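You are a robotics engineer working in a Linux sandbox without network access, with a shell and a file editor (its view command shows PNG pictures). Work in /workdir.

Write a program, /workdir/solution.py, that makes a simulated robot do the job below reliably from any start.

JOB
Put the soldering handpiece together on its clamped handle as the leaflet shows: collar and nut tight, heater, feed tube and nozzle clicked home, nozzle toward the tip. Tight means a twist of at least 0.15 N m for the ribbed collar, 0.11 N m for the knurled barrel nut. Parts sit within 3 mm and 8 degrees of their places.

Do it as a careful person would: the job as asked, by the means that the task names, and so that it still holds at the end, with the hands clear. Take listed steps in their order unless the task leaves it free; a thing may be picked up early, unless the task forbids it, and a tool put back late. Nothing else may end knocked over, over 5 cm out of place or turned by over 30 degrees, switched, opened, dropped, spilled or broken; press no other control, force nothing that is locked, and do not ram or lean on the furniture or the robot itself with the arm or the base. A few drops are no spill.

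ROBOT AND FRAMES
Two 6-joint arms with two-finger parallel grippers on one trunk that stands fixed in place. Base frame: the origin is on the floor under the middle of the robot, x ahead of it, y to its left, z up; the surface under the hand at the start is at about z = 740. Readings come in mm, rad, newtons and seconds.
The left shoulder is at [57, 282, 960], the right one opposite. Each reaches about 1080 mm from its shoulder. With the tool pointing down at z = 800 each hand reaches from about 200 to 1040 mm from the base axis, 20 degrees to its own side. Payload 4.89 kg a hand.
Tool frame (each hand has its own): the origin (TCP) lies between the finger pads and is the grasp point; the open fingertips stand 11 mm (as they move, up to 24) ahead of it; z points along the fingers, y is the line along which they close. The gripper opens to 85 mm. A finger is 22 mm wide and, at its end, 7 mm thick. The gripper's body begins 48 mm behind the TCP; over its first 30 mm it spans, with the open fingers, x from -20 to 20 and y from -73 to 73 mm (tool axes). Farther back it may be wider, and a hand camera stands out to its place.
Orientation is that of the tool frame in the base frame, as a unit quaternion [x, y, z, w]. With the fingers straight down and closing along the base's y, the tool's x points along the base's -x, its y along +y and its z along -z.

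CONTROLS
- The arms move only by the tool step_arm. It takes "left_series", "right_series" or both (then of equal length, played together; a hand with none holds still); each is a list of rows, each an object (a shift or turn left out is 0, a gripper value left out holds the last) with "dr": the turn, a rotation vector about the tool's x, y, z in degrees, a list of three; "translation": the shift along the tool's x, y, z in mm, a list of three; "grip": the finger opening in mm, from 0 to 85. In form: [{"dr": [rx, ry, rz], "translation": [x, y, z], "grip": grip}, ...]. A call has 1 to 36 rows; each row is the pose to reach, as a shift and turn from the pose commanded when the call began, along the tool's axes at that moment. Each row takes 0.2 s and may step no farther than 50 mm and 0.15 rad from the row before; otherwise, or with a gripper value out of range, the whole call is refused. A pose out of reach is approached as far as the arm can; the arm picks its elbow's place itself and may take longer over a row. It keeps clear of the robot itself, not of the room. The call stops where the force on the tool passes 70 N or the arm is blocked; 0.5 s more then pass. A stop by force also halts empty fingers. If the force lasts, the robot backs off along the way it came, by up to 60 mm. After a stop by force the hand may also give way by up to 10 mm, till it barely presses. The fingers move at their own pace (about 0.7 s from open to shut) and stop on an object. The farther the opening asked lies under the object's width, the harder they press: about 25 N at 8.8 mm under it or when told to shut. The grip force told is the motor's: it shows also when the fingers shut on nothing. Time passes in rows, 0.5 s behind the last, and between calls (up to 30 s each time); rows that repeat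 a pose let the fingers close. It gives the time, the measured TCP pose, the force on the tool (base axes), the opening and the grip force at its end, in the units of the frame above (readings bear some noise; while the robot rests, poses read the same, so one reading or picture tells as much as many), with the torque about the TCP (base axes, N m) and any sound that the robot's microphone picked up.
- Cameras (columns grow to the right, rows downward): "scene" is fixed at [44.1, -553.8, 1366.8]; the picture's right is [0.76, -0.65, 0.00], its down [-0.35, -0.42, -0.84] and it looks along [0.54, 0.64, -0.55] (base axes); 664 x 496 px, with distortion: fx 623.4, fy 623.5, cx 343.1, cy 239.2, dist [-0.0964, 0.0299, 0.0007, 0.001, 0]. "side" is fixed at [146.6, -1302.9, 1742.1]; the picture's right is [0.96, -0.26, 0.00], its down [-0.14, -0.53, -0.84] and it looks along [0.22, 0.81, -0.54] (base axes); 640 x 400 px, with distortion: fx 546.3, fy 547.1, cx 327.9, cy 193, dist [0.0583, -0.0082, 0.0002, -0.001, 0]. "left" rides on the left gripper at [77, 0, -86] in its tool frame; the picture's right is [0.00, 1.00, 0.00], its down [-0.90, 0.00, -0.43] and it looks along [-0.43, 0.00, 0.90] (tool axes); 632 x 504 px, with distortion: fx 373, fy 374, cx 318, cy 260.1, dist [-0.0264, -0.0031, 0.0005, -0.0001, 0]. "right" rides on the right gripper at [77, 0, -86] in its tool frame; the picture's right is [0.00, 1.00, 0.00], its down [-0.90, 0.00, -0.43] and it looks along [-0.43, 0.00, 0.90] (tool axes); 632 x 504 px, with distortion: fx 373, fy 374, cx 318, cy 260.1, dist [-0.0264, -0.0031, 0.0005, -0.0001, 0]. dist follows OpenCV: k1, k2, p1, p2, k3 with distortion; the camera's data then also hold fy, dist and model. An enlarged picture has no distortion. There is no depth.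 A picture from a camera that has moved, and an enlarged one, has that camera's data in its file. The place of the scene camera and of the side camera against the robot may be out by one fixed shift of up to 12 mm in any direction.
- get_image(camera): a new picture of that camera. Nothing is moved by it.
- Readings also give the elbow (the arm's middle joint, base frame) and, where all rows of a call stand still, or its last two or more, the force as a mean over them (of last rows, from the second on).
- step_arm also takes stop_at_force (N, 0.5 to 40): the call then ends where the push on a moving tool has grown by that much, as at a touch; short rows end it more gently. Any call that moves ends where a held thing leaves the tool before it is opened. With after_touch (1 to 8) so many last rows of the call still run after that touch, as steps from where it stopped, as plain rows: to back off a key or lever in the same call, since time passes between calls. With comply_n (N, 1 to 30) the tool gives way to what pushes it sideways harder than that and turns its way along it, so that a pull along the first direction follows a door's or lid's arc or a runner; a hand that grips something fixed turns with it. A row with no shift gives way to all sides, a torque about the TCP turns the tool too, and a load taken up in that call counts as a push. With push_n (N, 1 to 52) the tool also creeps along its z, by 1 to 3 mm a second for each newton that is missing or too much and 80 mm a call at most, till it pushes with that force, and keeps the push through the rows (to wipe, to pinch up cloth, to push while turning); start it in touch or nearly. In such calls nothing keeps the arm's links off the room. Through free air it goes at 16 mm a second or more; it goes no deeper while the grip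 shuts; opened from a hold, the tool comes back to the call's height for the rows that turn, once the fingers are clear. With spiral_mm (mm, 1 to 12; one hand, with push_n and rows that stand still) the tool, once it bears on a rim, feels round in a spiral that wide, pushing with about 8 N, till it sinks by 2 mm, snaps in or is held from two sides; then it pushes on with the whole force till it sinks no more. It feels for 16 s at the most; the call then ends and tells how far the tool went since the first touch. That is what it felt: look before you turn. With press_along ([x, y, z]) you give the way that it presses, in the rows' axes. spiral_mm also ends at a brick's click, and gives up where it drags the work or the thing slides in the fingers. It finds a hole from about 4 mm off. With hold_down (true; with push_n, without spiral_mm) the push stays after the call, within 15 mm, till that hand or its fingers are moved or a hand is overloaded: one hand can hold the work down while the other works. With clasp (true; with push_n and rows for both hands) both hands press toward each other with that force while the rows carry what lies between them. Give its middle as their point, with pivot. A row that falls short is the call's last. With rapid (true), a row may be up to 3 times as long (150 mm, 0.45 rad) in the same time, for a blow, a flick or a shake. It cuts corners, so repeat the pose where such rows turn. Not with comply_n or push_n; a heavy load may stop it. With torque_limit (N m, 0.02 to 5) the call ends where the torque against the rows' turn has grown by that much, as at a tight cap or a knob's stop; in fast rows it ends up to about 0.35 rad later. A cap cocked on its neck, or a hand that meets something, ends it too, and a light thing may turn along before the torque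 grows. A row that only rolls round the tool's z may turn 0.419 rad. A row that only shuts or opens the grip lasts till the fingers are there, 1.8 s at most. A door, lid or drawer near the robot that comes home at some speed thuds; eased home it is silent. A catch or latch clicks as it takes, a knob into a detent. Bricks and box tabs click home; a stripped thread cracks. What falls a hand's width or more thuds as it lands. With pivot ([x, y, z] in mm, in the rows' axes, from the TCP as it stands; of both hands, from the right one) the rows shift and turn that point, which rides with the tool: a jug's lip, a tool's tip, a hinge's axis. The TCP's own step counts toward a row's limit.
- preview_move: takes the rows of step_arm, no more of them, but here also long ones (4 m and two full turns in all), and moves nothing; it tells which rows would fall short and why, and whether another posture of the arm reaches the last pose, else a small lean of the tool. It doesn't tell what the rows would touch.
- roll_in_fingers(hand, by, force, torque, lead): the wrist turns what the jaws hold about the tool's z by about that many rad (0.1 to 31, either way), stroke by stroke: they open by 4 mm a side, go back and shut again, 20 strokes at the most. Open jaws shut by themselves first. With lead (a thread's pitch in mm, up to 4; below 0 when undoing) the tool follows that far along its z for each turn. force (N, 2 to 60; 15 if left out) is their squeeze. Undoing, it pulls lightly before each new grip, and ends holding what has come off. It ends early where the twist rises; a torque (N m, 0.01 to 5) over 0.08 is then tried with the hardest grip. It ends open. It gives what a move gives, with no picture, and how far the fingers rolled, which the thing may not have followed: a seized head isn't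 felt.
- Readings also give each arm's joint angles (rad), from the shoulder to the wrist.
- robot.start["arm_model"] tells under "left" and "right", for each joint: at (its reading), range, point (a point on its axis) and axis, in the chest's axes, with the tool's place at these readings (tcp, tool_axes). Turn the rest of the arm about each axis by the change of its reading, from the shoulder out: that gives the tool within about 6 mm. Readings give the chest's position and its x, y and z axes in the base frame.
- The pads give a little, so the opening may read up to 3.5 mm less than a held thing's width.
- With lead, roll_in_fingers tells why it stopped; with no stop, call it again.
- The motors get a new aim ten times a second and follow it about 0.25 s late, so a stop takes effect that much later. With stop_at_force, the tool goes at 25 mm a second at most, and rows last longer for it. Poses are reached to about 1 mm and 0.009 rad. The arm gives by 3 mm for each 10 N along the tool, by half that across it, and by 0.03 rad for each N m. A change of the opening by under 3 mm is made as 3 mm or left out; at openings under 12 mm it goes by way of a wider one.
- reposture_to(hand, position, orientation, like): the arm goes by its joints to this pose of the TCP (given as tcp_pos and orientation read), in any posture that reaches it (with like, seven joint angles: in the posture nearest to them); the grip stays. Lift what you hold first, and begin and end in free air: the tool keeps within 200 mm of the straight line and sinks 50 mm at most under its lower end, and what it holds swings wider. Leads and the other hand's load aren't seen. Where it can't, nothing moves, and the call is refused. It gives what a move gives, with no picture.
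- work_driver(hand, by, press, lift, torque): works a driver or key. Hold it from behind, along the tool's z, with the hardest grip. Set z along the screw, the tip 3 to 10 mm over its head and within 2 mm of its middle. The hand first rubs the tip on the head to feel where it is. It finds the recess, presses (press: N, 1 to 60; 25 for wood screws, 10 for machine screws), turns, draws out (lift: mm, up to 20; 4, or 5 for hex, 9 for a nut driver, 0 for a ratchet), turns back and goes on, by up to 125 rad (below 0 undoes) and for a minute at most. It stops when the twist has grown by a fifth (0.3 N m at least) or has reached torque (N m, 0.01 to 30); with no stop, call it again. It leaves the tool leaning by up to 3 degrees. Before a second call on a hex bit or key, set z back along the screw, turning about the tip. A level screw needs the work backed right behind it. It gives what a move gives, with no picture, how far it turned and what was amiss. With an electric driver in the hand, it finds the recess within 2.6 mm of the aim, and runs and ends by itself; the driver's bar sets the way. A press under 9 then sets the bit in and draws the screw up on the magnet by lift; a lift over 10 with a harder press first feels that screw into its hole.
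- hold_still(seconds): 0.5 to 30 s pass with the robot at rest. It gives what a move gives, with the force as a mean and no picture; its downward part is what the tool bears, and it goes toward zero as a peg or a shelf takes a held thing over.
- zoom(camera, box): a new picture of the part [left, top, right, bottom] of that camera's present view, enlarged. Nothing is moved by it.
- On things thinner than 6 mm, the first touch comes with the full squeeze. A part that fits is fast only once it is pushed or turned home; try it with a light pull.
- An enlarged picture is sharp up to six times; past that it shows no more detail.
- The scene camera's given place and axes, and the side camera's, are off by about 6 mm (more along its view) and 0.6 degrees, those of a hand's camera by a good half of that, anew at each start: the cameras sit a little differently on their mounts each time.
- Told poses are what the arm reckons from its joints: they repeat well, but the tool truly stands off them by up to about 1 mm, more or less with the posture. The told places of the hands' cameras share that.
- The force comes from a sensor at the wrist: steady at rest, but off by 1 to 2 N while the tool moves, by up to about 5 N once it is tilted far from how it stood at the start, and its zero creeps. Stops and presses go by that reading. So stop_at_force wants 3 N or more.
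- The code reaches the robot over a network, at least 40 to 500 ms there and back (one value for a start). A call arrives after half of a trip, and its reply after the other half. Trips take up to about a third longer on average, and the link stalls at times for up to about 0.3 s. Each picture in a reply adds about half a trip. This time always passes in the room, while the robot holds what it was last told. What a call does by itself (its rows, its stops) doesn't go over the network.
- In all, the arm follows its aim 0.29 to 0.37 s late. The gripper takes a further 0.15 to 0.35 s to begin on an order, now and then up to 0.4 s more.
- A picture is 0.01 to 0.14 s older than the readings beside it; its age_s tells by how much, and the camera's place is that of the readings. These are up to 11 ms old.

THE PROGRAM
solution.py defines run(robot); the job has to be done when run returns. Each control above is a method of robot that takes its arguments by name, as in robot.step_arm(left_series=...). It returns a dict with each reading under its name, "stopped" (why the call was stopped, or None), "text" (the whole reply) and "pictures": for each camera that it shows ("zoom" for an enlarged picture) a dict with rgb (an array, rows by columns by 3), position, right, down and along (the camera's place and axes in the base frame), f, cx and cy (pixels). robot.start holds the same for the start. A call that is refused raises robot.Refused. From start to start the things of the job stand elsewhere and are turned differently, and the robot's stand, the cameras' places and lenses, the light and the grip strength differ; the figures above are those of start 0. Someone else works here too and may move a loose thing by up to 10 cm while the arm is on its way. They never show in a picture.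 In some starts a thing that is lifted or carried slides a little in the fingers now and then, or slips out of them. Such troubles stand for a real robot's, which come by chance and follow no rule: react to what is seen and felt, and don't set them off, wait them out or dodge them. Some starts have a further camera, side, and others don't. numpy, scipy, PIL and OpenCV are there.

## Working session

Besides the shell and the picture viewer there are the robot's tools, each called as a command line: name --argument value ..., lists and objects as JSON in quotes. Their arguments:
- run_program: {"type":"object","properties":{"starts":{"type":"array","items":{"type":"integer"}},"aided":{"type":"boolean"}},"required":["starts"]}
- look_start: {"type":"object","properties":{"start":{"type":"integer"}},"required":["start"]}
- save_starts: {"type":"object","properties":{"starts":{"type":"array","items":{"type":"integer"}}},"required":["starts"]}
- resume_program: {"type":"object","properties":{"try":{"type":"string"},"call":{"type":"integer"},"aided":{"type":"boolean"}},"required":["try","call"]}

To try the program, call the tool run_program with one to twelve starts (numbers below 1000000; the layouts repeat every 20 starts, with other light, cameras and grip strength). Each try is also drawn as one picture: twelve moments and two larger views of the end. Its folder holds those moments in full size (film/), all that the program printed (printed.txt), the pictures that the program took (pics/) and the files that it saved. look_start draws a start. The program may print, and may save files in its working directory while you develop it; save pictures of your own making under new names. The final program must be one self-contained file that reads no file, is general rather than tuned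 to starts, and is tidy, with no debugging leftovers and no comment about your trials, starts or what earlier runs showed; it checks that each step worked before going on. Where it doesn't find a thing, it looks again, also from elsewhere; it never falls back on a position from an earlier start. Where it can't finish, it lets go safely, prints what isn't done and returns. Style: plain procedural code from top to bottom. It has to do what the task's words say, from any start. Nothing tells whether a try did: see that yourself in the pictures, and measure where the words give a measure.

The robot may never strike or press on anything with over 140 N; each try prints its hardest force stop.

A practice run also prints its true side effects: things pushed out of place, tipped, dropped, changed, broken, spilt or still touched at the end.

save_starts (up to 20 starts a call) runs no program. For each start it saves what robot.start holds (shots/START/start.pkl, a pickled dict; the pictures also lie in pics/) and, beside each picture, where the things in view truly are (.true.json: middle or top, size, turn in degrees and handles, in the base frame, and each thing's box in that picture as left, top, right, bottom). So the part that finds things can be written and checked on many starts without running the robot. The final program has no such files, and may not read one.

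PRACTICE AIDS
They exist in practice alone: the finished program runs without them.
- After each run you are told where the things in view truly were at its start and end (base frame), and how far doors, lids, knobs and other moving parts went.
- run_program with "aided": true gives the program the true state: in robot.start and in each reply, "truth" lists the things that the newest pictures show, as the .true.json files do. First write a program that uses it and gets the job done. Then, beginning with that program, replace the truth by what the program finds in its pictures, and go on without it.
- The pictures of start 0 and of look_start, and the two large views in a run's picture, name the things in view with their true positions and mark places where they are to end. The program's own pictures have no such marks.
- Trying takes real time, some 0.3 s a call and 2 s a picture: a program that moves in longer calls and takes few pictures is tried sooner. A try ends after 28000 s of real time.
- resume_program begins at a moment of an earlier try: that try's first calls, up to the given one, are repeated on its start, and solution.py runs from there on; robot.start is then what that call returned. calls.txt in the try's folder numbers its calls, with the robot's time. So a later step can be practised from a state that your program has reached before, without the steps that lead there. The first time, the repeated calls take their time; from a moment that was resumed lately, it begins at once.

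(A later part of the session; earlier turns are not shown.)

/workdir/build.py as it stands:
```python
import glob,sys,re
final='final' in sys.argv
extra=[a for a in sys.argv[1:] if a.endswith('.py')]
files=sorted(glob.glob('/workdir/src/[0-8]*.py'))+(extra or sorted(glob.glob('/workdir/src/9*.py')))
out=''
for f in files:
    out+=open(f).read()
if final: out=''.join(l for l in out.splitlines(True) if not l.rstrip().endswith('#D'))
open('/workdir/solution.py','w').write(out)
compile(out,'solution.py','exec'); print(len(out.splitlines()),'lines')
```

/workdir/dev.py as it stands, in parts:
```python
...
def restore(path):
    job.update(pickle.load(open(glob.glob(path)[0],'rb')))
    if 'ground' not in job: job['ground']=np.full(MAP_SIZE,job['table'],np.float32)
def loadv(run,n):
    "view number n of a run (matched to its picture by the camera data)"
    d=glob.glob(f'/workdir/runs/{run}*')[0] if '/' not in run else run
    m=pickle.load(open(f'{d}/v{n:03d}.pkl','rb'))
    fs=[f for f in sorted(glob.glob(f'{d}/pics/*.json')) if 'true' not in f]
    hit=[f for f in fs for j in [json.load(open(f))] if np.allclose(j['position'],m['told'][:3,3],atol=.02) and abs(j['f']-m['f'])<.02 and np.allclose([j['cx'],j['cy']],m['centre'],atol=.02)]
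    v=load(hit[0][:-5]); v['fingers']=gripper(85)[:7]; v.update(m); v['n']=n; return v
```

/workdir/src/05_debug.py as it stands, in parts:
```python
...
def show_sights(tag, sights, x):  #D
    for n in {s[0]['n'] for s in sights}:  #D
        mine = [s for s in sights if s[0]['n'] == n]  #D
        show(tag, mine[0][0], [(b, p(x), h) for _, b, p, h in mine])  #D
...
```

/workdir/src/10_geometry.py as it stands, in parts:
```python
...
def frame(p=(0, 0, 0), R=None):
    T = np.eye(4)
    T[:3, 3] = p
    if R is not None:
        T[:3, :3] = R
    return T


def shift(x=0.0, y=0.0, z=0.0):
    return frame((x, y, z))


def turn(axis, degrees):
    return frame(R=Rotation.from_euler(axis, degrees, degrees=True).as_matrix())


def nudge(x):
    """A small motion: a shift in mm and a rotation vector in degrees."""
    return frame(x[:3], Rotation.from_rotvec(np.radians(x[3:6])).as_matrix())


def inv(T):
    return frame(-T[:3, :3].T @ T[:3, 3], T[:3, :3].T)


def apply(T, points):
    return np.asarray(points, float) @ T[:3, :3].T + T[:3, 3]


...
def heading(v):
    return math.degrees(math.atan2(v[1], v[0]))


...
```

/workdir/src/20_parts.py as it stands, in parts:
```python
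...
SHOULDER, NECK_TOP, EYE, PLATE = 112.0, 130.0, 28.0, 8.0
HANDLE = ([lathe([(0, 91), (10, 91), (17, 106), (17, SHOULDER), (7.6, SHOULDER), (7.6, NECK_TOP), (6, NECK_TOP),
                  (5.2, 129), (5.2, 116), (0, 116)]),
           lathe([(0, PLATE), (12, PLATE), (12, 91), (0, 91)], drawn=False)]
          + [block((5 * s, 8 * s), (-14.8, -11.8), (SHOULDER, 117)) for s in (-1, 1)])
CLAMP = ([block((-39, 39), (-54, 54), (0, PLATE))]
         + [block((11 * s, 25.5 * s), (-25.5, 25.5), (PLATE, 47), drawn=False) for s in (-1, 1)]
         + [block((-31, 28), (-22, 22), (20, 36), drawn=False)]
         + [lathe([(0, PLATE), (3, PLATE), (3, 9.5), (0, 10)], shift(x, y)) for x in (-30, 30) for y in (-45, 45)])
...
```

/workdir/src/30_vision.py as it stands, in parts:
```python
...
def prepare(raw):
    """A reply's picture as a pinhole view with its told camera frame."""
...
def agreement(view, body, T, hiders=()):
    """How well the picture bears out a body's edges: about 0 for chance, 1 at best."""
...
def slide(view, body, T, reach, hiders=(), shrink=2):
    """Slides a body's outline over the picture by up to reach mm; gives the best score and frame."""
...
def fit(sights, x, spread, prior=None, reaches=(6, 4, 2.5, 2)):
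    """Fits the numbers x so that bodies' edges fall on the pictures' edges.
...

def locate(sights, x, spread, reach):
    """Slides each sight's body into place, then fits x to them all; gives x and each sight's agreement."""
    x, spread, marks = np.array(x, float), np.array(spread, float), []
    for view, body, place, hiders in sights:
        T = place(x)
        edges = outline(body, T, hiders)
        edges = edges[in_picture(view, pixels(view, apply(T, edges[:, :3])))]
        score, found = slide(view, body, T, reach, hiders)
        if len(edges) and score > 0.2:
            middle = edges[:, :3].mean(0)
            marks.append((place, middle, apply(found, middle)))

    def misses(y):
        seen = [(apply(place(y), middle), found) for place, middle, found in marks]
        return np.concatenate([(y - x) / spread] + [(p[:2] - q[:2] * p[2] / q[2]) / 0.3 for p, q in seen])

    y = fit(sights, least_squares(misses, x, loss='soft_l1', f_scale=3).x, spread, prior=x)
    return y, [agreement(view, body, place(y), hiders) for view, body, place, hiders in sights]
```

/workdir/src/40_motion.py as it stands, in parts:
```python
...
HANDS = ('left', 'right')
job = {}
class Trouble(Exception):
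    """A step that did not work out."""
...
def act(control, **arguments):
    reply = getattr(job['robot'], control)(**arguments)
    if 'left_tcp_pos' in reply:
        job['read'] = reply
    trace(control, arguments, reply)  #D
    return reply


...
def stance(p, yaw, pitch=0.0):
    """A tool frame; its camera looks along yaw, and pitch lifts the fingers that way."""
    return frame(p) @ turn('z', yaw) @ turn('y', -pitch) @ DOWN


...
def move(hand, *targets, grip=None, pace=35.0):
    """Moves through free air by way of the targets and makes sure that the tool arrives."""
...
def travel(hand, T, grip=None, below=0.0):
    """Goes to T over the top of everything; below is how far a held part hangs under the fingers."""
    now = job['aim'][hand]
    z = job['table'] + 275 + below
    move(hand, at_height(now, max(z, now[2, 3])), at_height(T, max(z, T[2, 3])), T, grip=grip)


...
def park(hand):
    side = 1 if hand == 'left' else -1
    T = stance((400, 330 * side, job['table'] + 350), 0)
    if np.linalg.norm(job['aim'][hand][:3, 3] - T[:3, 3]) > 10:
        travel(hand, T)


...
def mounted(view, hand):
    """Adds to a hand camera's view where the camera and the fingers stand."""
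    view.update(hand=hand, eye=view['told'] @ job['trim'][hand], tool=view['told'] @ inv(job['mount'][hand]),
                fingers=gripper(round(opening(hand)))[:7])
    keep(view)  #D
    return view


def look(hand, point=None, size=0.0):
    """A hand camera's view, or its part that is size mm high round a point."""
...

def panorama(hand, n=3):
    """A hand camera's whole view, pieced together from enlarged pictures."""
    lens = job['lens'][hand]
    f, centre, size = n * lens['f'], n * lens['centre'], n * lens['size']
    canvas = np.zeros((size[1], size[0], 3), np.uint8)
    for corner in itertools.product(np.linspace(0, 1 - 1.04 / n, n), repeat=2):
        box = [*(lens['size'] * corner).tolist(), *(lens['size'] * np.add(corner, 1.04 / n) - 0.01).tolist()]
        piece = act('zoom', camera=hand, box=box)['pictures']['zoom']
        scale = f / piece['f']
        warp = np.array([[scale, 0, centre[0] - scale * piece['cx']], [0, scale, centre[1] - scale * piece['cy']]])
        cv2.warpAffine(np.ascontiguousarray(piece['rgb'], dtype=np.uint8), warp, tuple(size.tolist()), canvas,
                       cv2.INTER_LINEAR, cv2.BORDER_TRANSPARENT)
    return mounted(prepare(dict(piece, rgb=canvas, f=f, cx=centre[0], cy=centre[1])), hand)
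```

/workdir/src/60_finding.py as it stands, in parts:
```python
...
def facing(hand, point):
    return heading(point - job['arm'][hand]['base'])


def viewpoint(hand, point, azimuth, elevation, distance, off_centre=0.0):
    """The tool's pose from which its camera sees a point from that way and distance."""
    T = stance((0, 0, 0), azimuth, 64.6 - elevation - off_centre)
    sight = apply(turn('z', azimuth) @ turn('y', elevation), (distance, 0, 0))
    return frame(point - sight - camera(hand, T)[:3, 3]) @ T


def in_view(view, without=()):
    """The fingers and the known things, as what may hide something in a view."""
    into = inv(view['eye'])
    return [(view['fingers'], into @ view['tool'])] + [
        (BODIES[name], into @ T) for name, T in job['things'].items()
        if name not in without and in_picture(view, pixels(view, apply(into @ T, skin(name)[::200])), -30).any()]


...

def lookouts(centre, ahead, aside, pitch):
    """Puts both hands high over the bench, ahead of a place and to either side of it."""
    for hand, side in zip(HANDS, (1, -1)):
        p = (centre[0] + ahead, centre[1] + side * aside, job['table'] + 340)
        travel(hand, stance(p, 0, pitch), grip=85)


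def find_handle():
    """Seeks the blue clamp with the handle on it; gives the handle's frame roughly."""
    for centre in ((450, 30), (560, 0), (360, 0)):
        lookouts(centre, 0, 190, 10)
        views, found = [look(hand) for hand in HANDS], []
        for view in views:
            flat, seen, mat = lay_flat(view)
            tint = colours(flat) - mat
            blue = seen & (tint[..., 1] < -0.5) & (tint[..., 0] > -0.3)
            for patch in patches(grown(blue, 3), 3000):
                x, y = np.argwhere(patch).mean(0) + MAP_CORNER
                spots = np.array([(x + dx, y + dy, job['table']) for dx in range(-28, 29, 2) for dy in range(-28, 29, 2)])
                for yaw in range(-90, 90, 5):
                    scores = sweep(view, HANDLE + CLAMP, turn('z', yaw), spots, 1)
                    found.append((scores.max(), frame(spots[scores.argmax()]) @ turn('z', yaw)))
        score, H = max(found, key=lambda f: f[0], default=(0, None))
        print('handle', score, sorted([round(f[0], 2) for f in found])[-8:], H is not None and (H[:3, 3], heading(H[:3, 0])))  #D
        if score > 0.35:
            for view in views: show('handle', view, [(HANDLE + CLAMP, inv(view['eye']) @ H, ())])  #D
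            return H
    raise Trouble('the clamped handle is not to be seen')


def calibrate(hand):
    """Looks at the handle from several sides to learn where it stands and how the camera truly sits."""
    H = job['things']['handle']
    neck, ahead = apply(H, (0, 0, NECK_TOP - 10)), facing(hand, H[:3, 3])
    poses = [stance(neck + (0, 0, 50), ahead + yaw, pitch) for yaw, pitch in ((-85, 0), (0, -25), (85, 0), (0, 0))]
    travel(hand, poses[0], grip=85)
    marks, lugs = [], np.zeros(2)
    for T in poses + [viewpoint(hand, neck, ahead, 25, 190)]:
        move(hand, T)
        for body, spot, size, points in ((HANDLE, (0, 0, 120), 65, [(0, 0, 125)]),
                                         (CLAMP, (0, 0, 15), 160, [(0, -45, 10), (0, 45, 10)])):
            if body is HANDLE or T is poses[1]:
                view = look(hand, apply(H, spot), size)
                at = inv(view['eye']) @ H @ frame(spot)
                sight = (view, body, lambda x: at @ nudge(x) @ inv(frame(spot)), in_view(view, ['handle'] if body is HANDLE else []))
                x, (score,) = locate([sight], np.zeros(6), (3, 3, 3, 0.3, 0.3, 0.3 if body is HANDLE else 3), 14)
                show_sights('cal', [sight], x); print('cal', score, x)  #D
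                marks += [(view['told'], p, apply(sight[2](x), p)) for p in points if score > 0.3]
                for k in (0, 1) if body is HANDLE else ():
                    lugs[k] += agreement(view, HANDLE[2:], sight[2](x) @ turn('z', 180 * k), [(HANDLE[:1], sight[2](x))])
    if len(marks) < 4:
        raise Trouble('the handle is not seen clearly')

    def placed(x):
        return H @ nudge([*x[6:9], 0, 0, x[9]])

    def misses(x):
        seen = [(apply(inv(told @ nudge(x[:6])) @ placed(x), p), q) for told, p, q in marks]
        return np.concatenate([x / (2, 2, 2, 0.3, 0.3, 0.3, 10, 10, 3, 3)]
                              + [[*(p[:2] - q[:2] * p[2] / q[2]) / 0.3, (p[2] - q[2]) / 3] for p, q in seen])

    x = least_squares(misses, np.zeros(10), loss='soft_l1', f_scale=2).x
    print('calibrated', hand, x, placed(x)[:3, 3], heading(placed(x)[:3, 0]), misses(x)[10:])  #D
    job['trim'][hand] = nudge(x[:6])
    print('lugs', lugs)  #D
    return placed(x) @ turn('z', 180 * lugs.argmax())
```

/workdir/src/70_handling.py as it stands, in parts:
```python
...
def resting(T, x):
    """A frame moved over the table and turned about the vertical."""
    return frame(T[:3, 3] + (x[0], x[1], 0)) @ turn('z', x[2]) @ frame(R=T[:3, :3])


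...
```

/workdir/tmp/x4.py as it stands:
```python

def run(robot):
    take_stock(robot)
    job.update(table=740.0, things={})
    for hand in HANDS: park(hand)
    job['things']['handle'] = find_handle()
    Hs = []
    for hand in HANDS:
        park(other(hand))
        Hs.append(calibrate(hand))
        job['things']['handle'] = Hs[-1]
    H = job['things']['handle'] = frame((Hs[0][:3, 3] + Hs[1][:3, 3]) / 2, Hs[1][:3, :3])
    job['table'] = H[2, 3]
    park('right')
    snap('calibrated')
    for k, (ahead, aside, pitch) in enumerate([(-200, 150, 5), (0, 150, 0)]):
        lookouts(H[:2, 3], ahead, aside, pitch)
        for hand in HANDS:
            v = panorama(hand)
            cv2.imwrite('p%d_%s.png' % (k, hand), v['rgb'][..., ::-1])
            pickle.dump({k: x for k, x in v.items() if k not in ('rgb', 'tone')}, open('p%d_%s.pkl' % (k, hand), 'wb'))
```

View /workdir/tmp/m1.png

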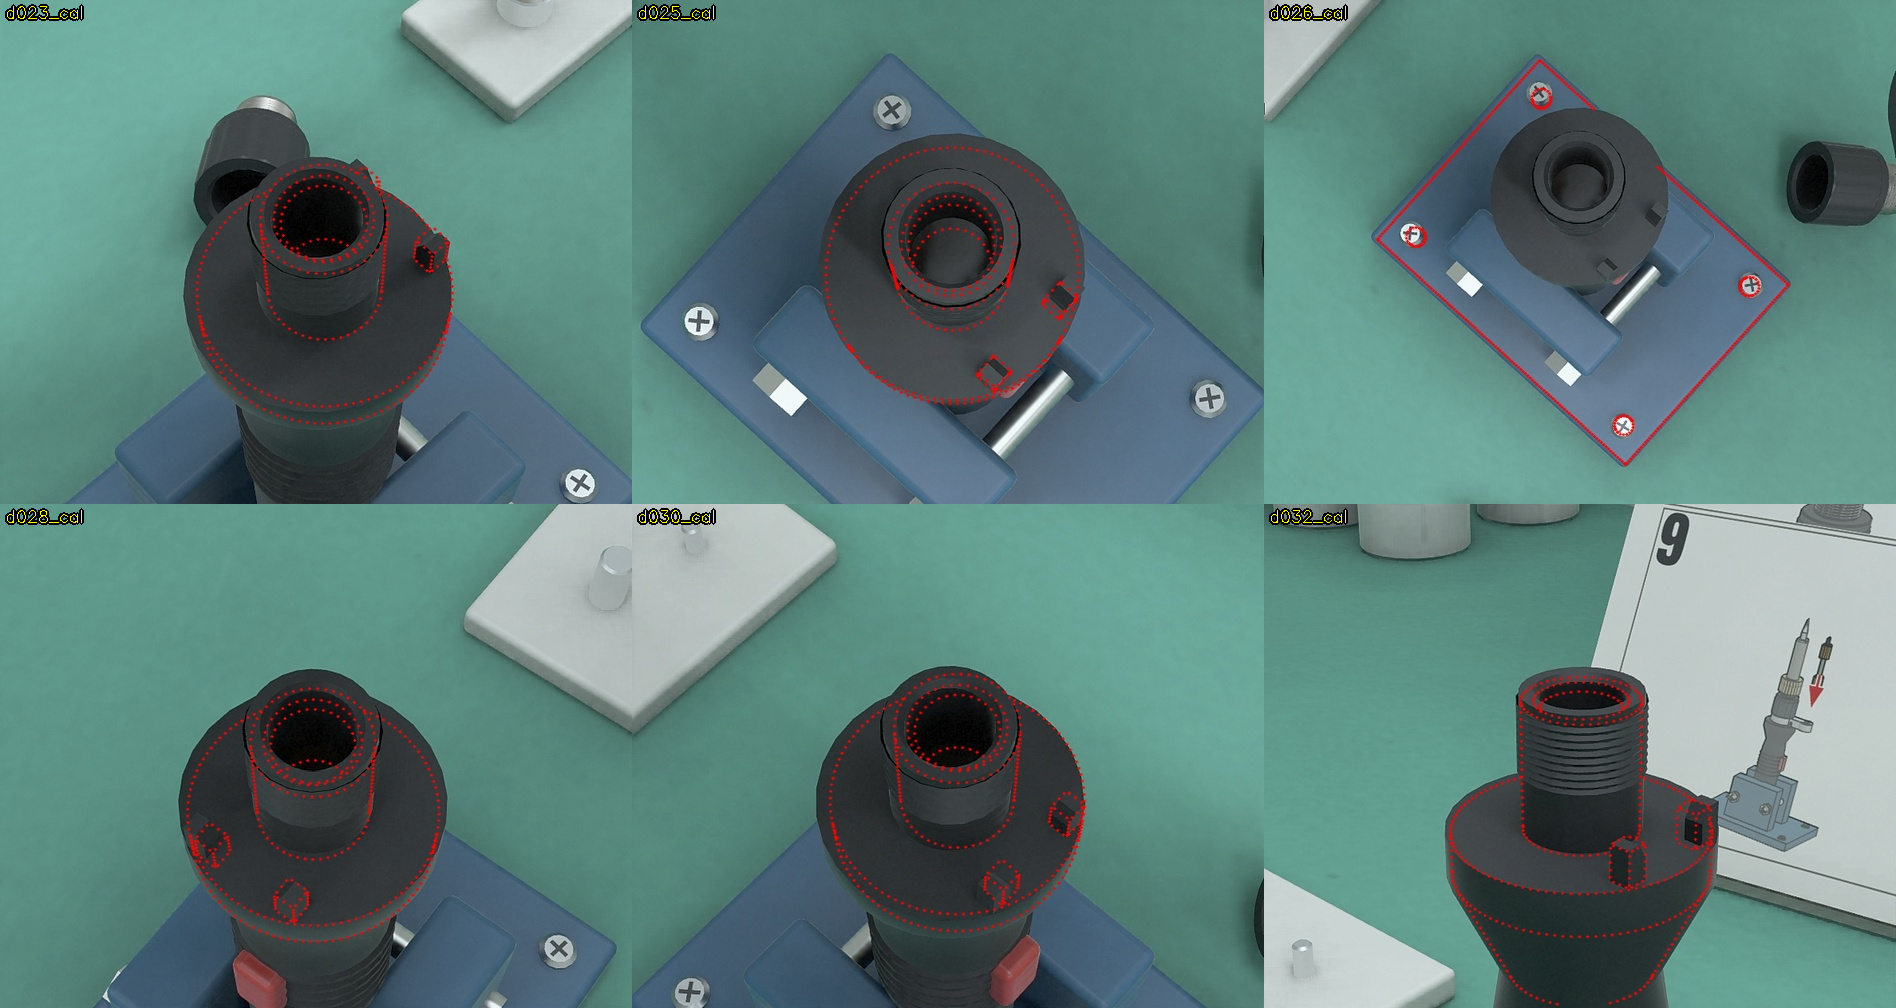

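View /workdir/tmp/m2.png

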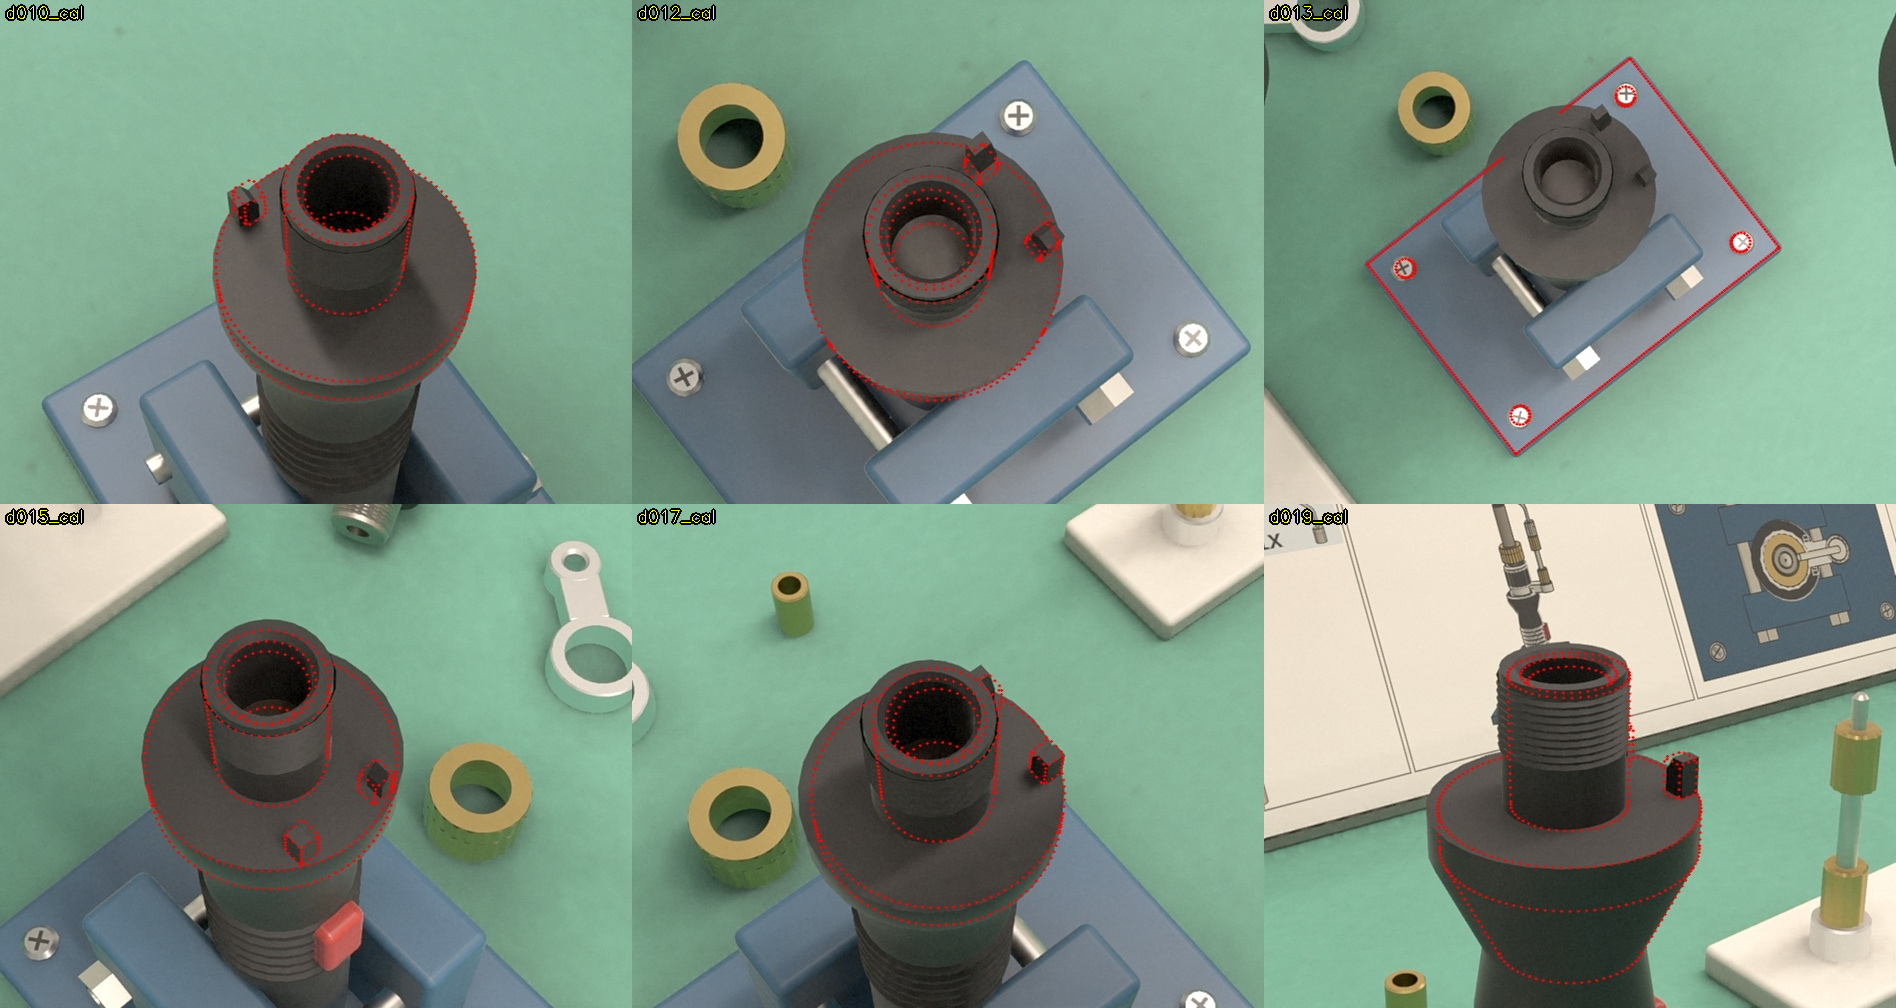

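```bash
cd /workdir && python3 - <<'E'
s=open('src/30_vision.py').read()
s=s.replace("def locate(sights","""def likeliest(sights, guesses, reach):
    \"\"\"Of several guesses at x, the one whose outlines can be slid onto the clearest edges.\"\"\"
    return max(guesses, key=lambda x: sum(slide(view, body, place(np.array(x, float)), reach, hiders)[0]
                                          for view, body, place, hiders in sights))


def locate(sights""")
open('src/30_vision.py','w').write(s)
s=open('src/60_finding.py').read()
a=s.index('def calibrate')
s=s[:a]+'''def calibrate(hand):
    """Looks at the handle from several sides to learn where it stands and how the camera truly sits."""
    H = job['things']['handle']
    neck, ahead = apply(H, (0, 0, NECK_TOP - 10)), facing(hand, H[:3, 3])
    poses = [stance(neck + (0, 0, 50), ahead + yaw, pitch) for yaw, pitch in ((-85, 0), (0, -25), (85, 0), (0, 0))]
    travel(hand, poses[0], grip=85)
    shots = []
    for T in poses + [viewpoint(hand, neck, ahead, 25, 190)]:
        move(hand, T)
        shots.append((look(hand, neck, 65), HANDLE, shift(z=120), [(0, 0, 125)]))
        if T is poses[1]:
            shots.append((look(hand, H[:3, 3], 160), CLAMP, shift(z=10), [(0, -45, 10), (0, 45, 10)]))
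    marks, lugs = [], np.zeros(2)
    for view, body, centre, points in shots:
        at = inv(view['eye']) @ H @ centre
        sight = (view, body, lambda x: frame(x[:3]) @ at @ nudge([0, 0, 0, *x[3:]]) @ inv(centre),
                 in_view(view, ['handle'] if body is HANDLE else []))
        x = likeliest([sight], [(0, 0, depth, 0, 0, 0) for depth in range(-15, 16, 3)], 18)
        x, (score,) = locate([sight], x, (3, 3, 3, 0.3, 0.3, 0.3 if body is HANDLE else 3), 18)
        show_sights('cal', [sight], x); print('cal', round(score, 2), x)  #D
        T = sight[2](x)
        marks += [(view['told'], p, apply(T, p)) for p in points if score > 0.45]
        if body is HANDLE:
            lugs += [agreement(view, HANDLE[2:], T @ turn('z', yaw), [(HANDLE[:1], T)]) for yaw in (0, 180)]
    if len(marks) < 6:
        raise Trouble('the handle is not seen clearly')

    def placed(x):
        return H @ nudge([*x[6:9], 0, 0, x[9]])

    def misses(x):
        seen = [(apply(inv(told @ nudge(x[:6])) @ placed(x), p), q) for told, p, q in marks]
        return np.concatenate([x / (3, 3, 5, 0.4, 0.4, 0.4, 10, 10, 3, 3)]
                              + [[*(p[:2] - q[:2] * p[2] / q[2]) / 0.3, (p[2] - q[2]) / 2] for p, q in seen])

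    x = least_squares(misses, np.zeros(10), loss='soft_l1', f_scale=2).x
    print('calibrated', hand, x, placed(x)[:3, 3], heading(placed(x)[:3, 0]), np.abs(misses(x)[10:]).max(), lugs)  #D
    job['trim'][hand] = nudge(x[:6])
    return placed(x) @ turn('z', 180 * lugs.argmax())
'''
open('src/60_finding.py','w').write(s)
E
cat > tmp/f3.py <<'E'
from dev import *
import dev
for s in (0,4,5,8,12,14):
    d=f'runs/015_start{s}'; restore(d+'/s033*'); H0=job['things']['handle']
    dev.travel=dev.move=lambda *a,**k: None; dev.show_sights=lambda *a: None
    ns=[int(f[-7:-4]) for f in sorted(glob.glob(d+'/v*.pkl'))][2:14]
    Hs=[]
    for hand,mine in zip(HANDS,(ns[:6],ns[6:])):
        job['trim'][hand]=np.eye(4); it=iter(mine); dev.look=lambda *a: loadv(d,next(it))
        job['things']['handle']=shift(4,-5,0)@H0
        Hs.append(calibrate(hand))
    job['things']['handle']=frame((Hs[0][:3, 3] + Hs[1][:3, 3]) / 2, Hs[1][:3, :3]); job['table']=job['things']['handle'][2,3]
    pickle.dump(job,open(d+'/cal.pkl','wb'))
E
./py tmp/f3.py | cut -c1-170
```

```text
cal 0.73 [-11.7   -3.64   2.12   0.05  -0.03  -0.07]
cal 0.74 [-2.56 -8.24  2.92  0.23 -0.16  0.09]
cal 0.82 [-1.98 -9.32 -0.86  0.33 -0.11  0.4 ]
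cal 0.67 [ 2.09 -0.19  3.76  0.05  0.23 -0.08]
cal 0.7 [-2.84 -7.6   0.12  0.17  0.05 -0.05]
cal 0.71 [-2.8  -4.68 -3.12 -0.09  0.31 -0.13]
calibrated left [ 5.65  0.94 -1.25 -0.27 -0.3   0.21 -4.17  5.83  0.15  0.21] [560.06  30.43 739.75] 0.18996187914828636 1.285029304410325 [1.03 0.15]
cal 0.73 [  1.74  -7.19 -13.06   0.13   0.01   0.01]
cal 0.78 [  6.96  -2.08 -10.5    0.01   0.08   0.05]
cal 0.88 [  6.8   -2.51 -12.91   0.1    0.17  -0.03]
cal 0.73 [ 1.45  3.69 -8.1  -0.18  0.02  0.01]
cal 0.73 [  7.19  -1.74 -10.49  -0.02   0.16  -0.04]
cal 0.69 [  7.3   -1.43 -10.1   -0.02   0.23  -0.01]
calibrated right [-1.32  2.24 10.53 -0.05  0.1  -0.17 -3.99  4.58  1.11  0.12] [560.24  29.18 740.71] 0.10054368018598497 0.7899889094243662 [ 1.17 -0.  ]
cal 0.77 [-5.65  1.92 -7.91 -0.15 -0.2  -0.  ]
cal 0.78 [ 1.91 -2.53 -7.2  -0.08 -0.2  -0.02]
cal 0.85 [ 1.77 -1.57 -7.39  0.03 -0.07 -0.51]
cal 0.71 [ 7.61  4.41 -6.53 -0.08  0.03  0.01]
cal 0.76 [ 2.16 -2.02 -9.77  0.01 -0.07  0.08]
cal 0.69 [  2.3    1.6  -13.15  -0.    -0.1    0.05]
calibrated left [-1.12 -2.4   6.78  0.55  0.1  -0.18 -4.31  5.09  0.14 -0.37] [559.54  29.98 739.93] 0.03300967820699815 0.6826214777183756 [0.94 0.14]
cal 0.72 [ 1.43 -3.92 -7.87 -0.39 -0.23  0.04]
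cal 0.77 [ 5.64  2.3  -5.57  0.22 -0.46  0.07]
cal 0.88 [ 5.39  3.75 -6.53  0.23 -0.12 -0.07]
cal 0.68 [-0.97  6.7  -2.48  0.19  0.06 -0.  ]
cal 0.71 [ 5.76  2.57 -4.89  0.04 -0.39  0.02]
cal 0.68 [ 5.99  2.28 -3.63 -0.03 -0.51  0.  ]
calibrated right [-0.12  0.53  5.16  0.66  0.12 -0.16 -3.06  5.3   0.24  0.1 ] [560.79  30.2  740.04] 0.5072506806325155 1.0581071317510713 [1.16 0.14]
cal 0.78 [-9.21 -1.72 -1.22  0.29  0.22 -0.04]
cal 0.78 [ 0.2  -5.85  0.07 -0.1   0.14 -0.03]
cal 0.82 [-0.53 -5.55  2.93 -0.17  0.09 -0.08]
cal 0.7 [ 4.4   2.84  0.97 -0.18 -0.13 -0.02]
cal 0.78 [-0.18 -5.09 -2.61 -0.09  0.29  0.05]
cal 0.69 [-0.32 -2.09 -6.05 -0.06  0.31  0.02]
calibrated left [ 2.01 -1.66 -1.   -0.1   0.24  0.12 -4.08  6.12 -0.5  -0.2 ] [610.38  31.55 740.11] 0.1748108282831731 0.8031859472160878 [0.9  0.07]
cal 0.67 [ 1.03 -3.84 -5.4   0.11  0.34  0.05]
cal 0.75 [ 6.43  0.64 -3.46 -0.12 -0.04  0.1 ]
cal 0.85 [ 6.18  0.93 -3.66  0.04 -0.02  0.08]
cal 0.65 [ 2.03  6.27 -1.1  -0.02 -0.4   0.07]
cal 0.66 [ 6.49  0.9  -3.46 -0.27  0.    0.06]
cal 0.67 [ 6.3   1.1  -3.7  -0.36 -0.    0.02]
calibrated right [-1.35 -0.91  3.24  0.11  0.14 -0.02 -3.87  3.99  0.14  0.08] [610.61  29.42 740.75] 0.46107230709068936 0.36115595784005805 [1.02 0.09]
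cal 0.74 [-8.03 -3.3  -3.67 -0.12  0.03 -0.06]
cal 0.73 [-0.15 -5.35 -2.38 -0.21 -0.23  0.05]
cal 0.8 [-0.74 -4.18 -2.67 -0.01 -0.01  0.03]
cal 0.63 [ 2.09  1.85 -1.32  0.06 -0.13 -0.  ]
cal 0.67 [-0.31 -4.95 -4.53 -0.1  -0.13  0.05]
cal 0.63 [-0.5  -2.14 -6.93 -0.01 -0.16  0.01]
calibrated left [ 2.68  1.62  2.28  0.52  0.2   0.08 -3.13  4.93 -0.1  -0.08] [610.84 129.84 740.47] -0.3456228273515483 0.45585405926683475 [0.9  0.14]
cal 0.72 [ 0.74 -5.92 -4.62  0.34  0.1   0.  ]
cal 0.77 [ 7.    0.44 -1.35 -0.    0.25  0.06]
cal 0.9 [ 7.27  0.06 -2.18  0.2   0.1   0.07]
cal 0.71 [ 0.44  6.79  1.31 -0.39 -0.05  0.02]
cal 0.71 [ 6.97  0.15 -1.6  -0.07  0.36 -0.06]
cal 0.69 [ 6.73  0.34 -2.15 -0.16  0.34 -0.1 ]
calibrated right [ 0.46 -0.44  1.8  -0.08 -0.13  0.14 -4.91  5.    0.19 -0.08] [609.06 129.92 740.76] -0.34178061777165497 0.8640642065784769 [ 1.15 -0.03]
cal 0.76 [-6.89 -4.27  0.77  0.06  0.04  0.07]
cal 0.75 [ 1.48 -9.5   1.82 -0.1   0.09  0.05]
cal 0.85 [ 0.52 -9.16  1.16 -0.02 -0.01 -0.47]
cal 0.73 [ 7.14 -1.88  1.91 -0.17  0.09  0.  ]
cal 0.76 [ 1.55 -9.01 -1.57  0.01  0.18  0.08]
cal 0.69 [ 1.4  -5.3  -4.61  0.05  0.07  0.06]
calibrated left [-1.1   3.01 -1.55  0.19  0.38 -0.08 -4.65  5.51  0.   -0.42] [559.65  30.51 739.6 ] -0.18148282921299394 0.4366053305393377 [1.01 0.18]
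cal 0.73 [-0.85 -2.29 -3.48  0.05  0.17 -0.04]
cal 0.77 [ 3.96  3.01 -1.1  -0.01  0.07  0.06]
cal 0.87 [ 3.96  3.1  -1.61  0.09  0.01  0.16]
cal 0.68 [-1.99  7.67  1.07 -0.18 -0.12 -0.04]
cal 0.71 [ 3.63  3.19 -0.89 -0.18  0.11 -0.01]
cal 0.69 [ 3.36  2.68 -0.21 -0.34 -0.09 -0.05]
calibrated right [ 2.15 -2.51  1.28  0.02 -0.07  0.24 -3.29  4.51  0.01 -0.08] [561.02  29.51 739.61] 0.15402993700787226 0.9519016243266225 [ 1.11 -0.08]
cal 0.78 [-9.12 -1.41  3.19  0.26  0.13 -0.02]
cal 0.77 [-0.76 -5.85  4.18 -0.09  0.09  0.05]
cal 0.86 [-1.28 -5.37  3.99 -0.   -0.   -0.15]
cal 0.73 [ 4.29  2.35  4.62 -0.11 -0.05 -0.01]
cal 0.76 [-0.69 -5.16  1.29 -0.02  0.22  0.07]
cal 0.71 [-0.5  -2.21 -1.95  0.01  0.19 -0.1 ]
calibrated left [ 1.83 -0.8  -3.77  0.12  0.27 -0.16 -4.07  5.79 -0.48 -0.01] [560.34  30.73 739.53] 0.26632309461637116 0.7137252379967245 [1.06 0.06]
cal 0.73 [-1.58 -9.45 -0.36  0.15  0.08 -0.02]
cal 0.78 [ 3.81 -4.08  1.8   0.14  0.09  0.  ]
cal 0.88 [ 4.3  -3.56  1.4   0.14  0.1   0.04]
cal 0.75 [-1.45  0.96  4.32 -0.06  0.07 -0.01]
cal 0.73 [ 3.76 -4.37  1.93  0.04  0.14 -0.06]
cal 0.71 [ 3.82 -4.06  1.61 -0.09  0.08 -0.03]
calibrated right [ 2.58  4.81 -1.51  0.27 -0.21  0.06 -3.9   4.29 -0.24 -0.01] [560.52  29.23 739.77] 0.26460552051980385 0.4128357495662775 [ 1.29 -0.03]
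```

```bash
cd /workdir && python3 - <<'E'
import cv2,numpy as np
ims=[cv2.resize(cv2.imread(f'runs/015_start12/p{k}_{h}.png')[::-1,::-1],None,fx=.52,fy=.52,interpolation=cv2.INTER_AREA) for k in (0,1) for h in ('left','right')]
cv2.imwrite('tmp/m.png',np.vstack([np.hstack(ims[:2]),np.hstack(ims[2:])]))
E
```

```text
(no output)
```

View /workdir/tmp/m.png

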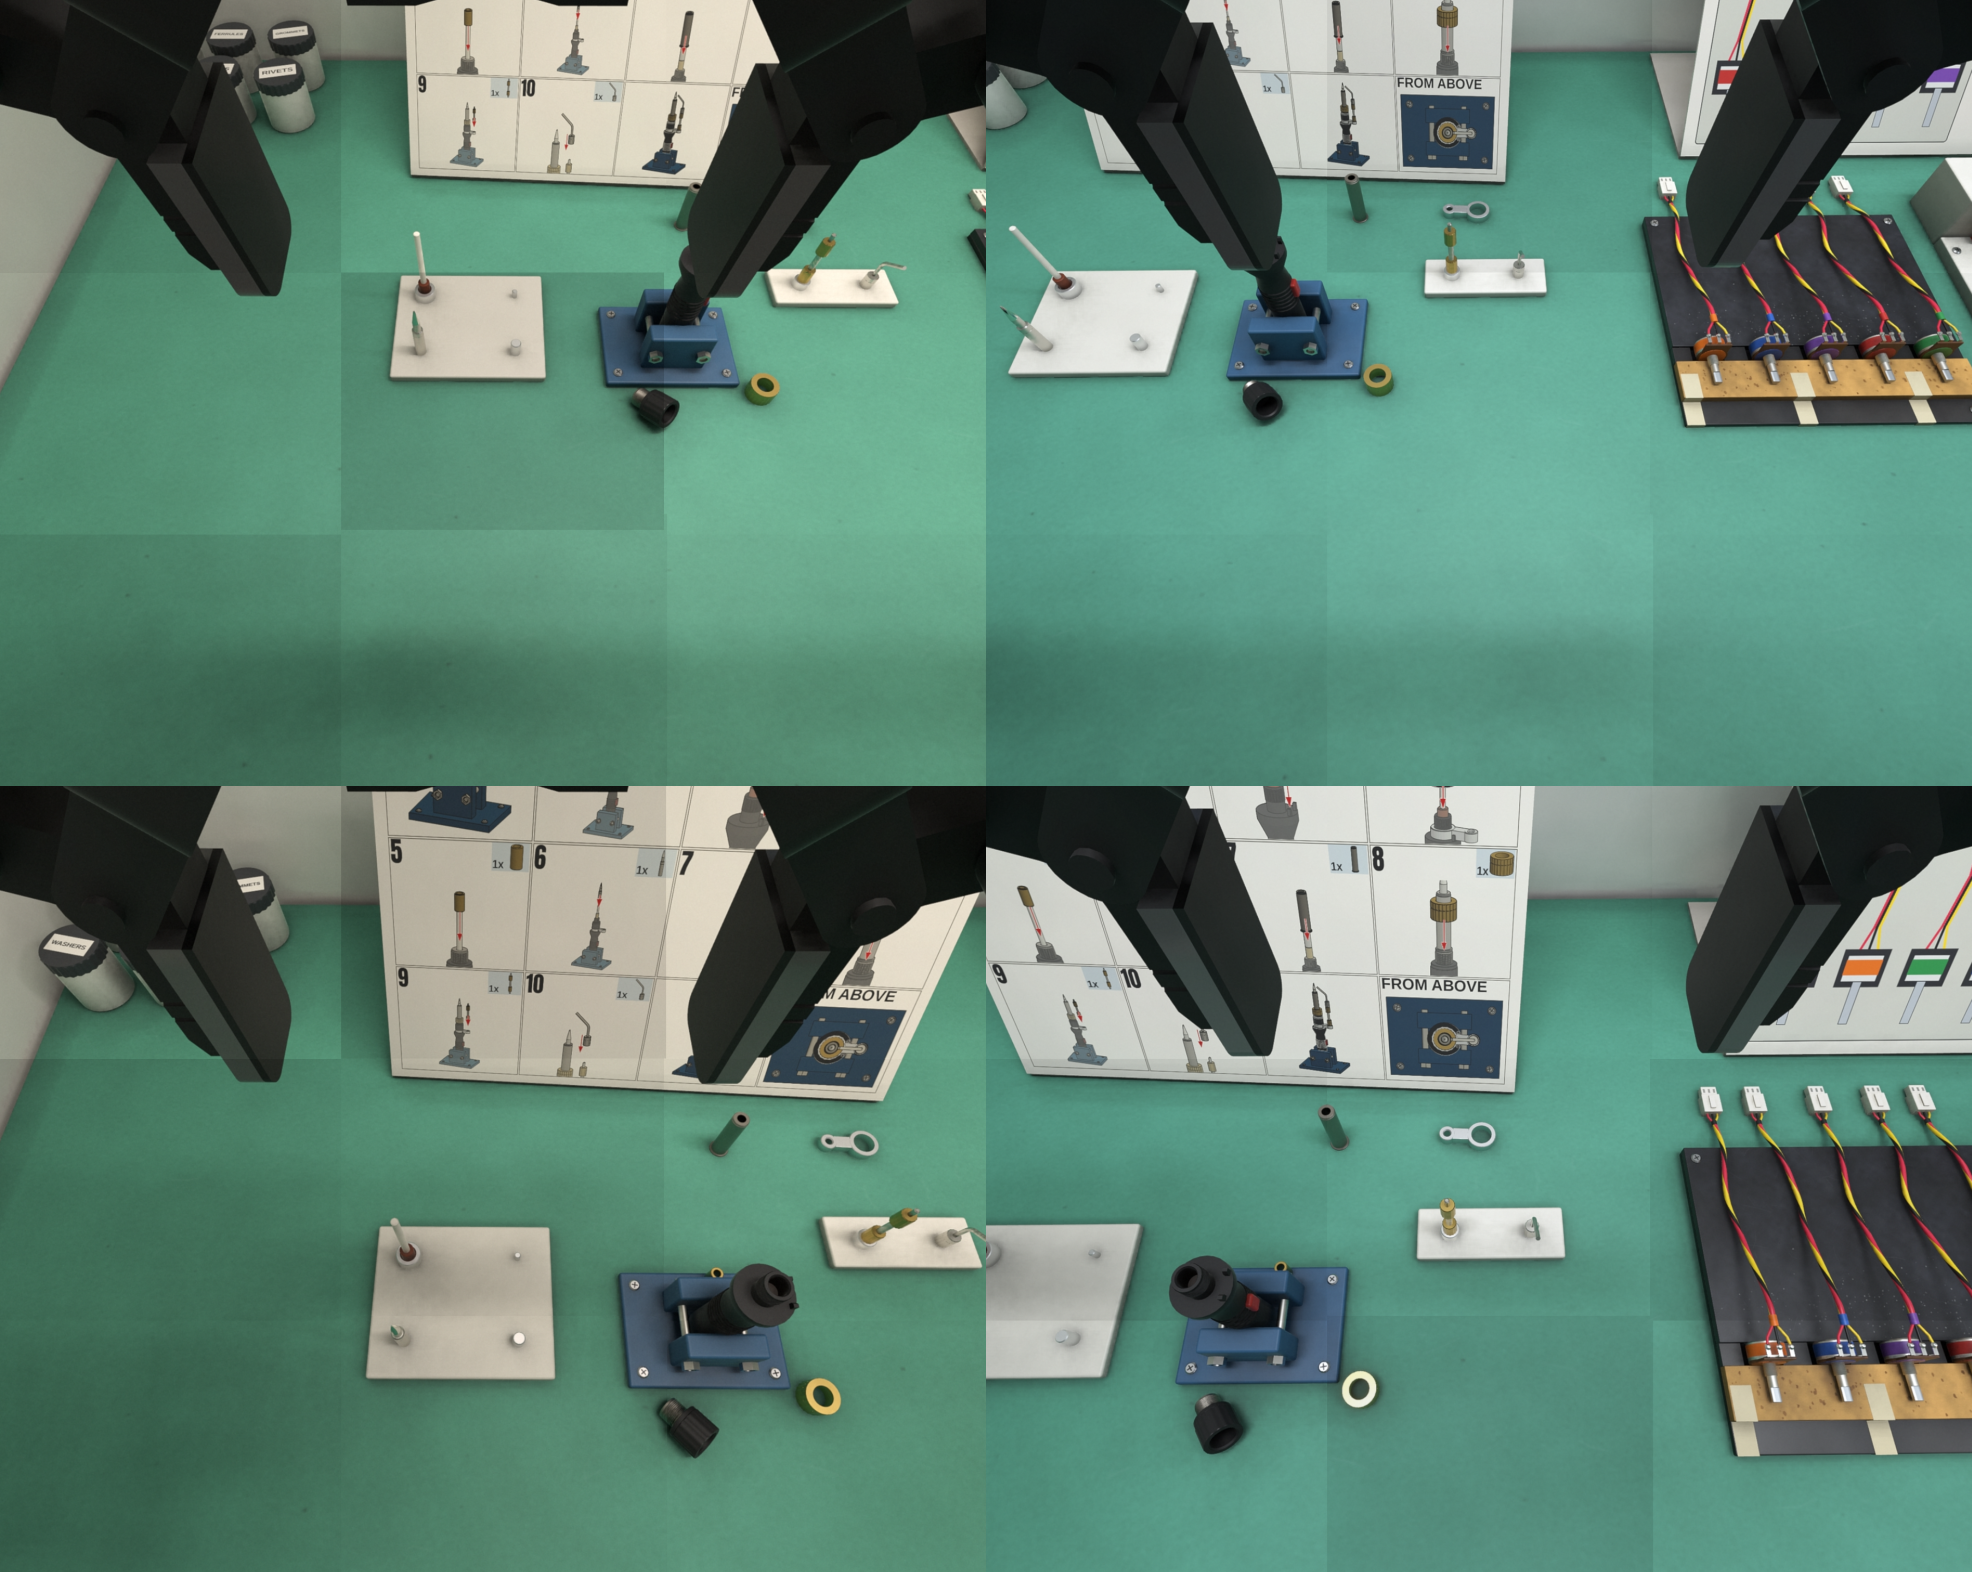

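```bash
cd /workdir && python3 - <<'E'
s=open('src/40_motion.py').read()
a=s.index('def panorama')
s=s[:a]+'''def panorama(hand, n=3):
    """A hand camera's whole view, sharpened piece by piece with enlarged pictures."""
    whole, size = act('get_image', camera=hand)['pictures'][hand], job['lens'][hand]['size']
    canvas = cv2.resize(prepare(whole)['rgb'], None, fx=n, fy=n).astype(np.float32)
    f, cx, cy = n * whole['f'], n * whole['cx'] + (n - 1) / 2, n * whole['cy'] + (n - 1) / 2
    for corner in itertools.product(np.linspace(0, 1 - 1.04 / n, n), repeat=2):
        box = [*(size * corner).tolist(), *(size * np.add(corner, 1.04 / n) - 0.01).tolist()]
        piece = act('zoom', camera=hand, box=box)['pictures']['zoom']
        k = f / piece['f']
        laid = cv2.warpAffine(np.dstack([piece['rgb'], np.ones(piece['rgb'].shape[:2])]).astype(np.float32),
                              np.array([[k, 0, cx - k * piece['cx']], [0, k, cy - k * piece['cy']]]), canvas.shape[1::-1])
        inside = laid[..., 3] > 0.999
        new = laid[inside][:, :3]
        canvas[inside] = new * np.median((canvas[inside][::7] + 1) / (new[::7] + 1), axis=0)
    return mounted(prepare(dict(whole, rgb=np.clip(canvas, 0, 255), f=f, cx=cx, cy=cy, dist=None)), hand)
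'''
open('src/40_motion.py','w').write(s)
s=open('src/60_finding.py').read()
a=s.index('def lookouts'); b=s.index('def find_handle')
s=s[:a]+'''def lookouts(centre, ahead, aside, inward, pitch):
    """Puts both hands high over the bench, ahead of a place and to either side of it, turned inward by so much."""
    for hand, side in zip(HANDS, (1, -1)):
        p = (centre[0] + ahead, centre[1] + side * aside, job['table'] + 340)
        travel(hand, stance(p, -side * inward, pitch), grip=85)


'''+s[b:]
s=s.replace("lookouts(centre, 0, 190, 10)","lookouts(centre, 0, 190, 0, 10)")
s=s.replace("found.append((scores.max(), frame(spots[scores.argmax()]) @ turn('z', yaw)))","found.append((scores.max(), frame(spots[scores.argmax()]) @ turn('z', yaw), view))")
a=s.index("        score, H = max(found"); b=s.index("    raise Trouble('the clamped")
s=s[:a]+'''        score, H, view = max(found, key=lambda f: f[0], default=(0, None, None))
        if score > 0.35:
            sight = (view, HANDLE + CLAMP, lambda x: inv(view['eye']) @ resting(H, x), ())
            H = resting(H, fit([sight], np.zeros(3), (3, 3, 3), reaches=(3, 2)))
            print('handle', score, H[:3, 3], heading(H[:3, 0]))  #D
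            return H
'''+s[b:]
open('src/60_finding.py','w').write(s)
s=open('tmp/x4.py').read()
s=s.replace("for k, (ahead, aside, pitch) in enumerate([(-200, 150, 5), (0, 150, 0)]):","for k, a in enumerate([(-190, 150, 0, 0), (60, 200, 90, 0)]):").replace("lookouts(H[:2, 3], ahead, aside, pitch)","lookouts(H[:2, 3], *a)")
s=s.replace("    for hand in HANDS: park(hand)\n","    import builtins, io\n    log = open('log.txt', 'w'); real = builtins.print\n    globals()['print'] = lambda *a, **k: real(*a, file=log, flush=True)\n    for hand in HANDS: park(hand)\n")
open('tmp/x4.py','w').write(s)
E
python3 build.py tmp/x4.py
```

```text
1086 lines
```

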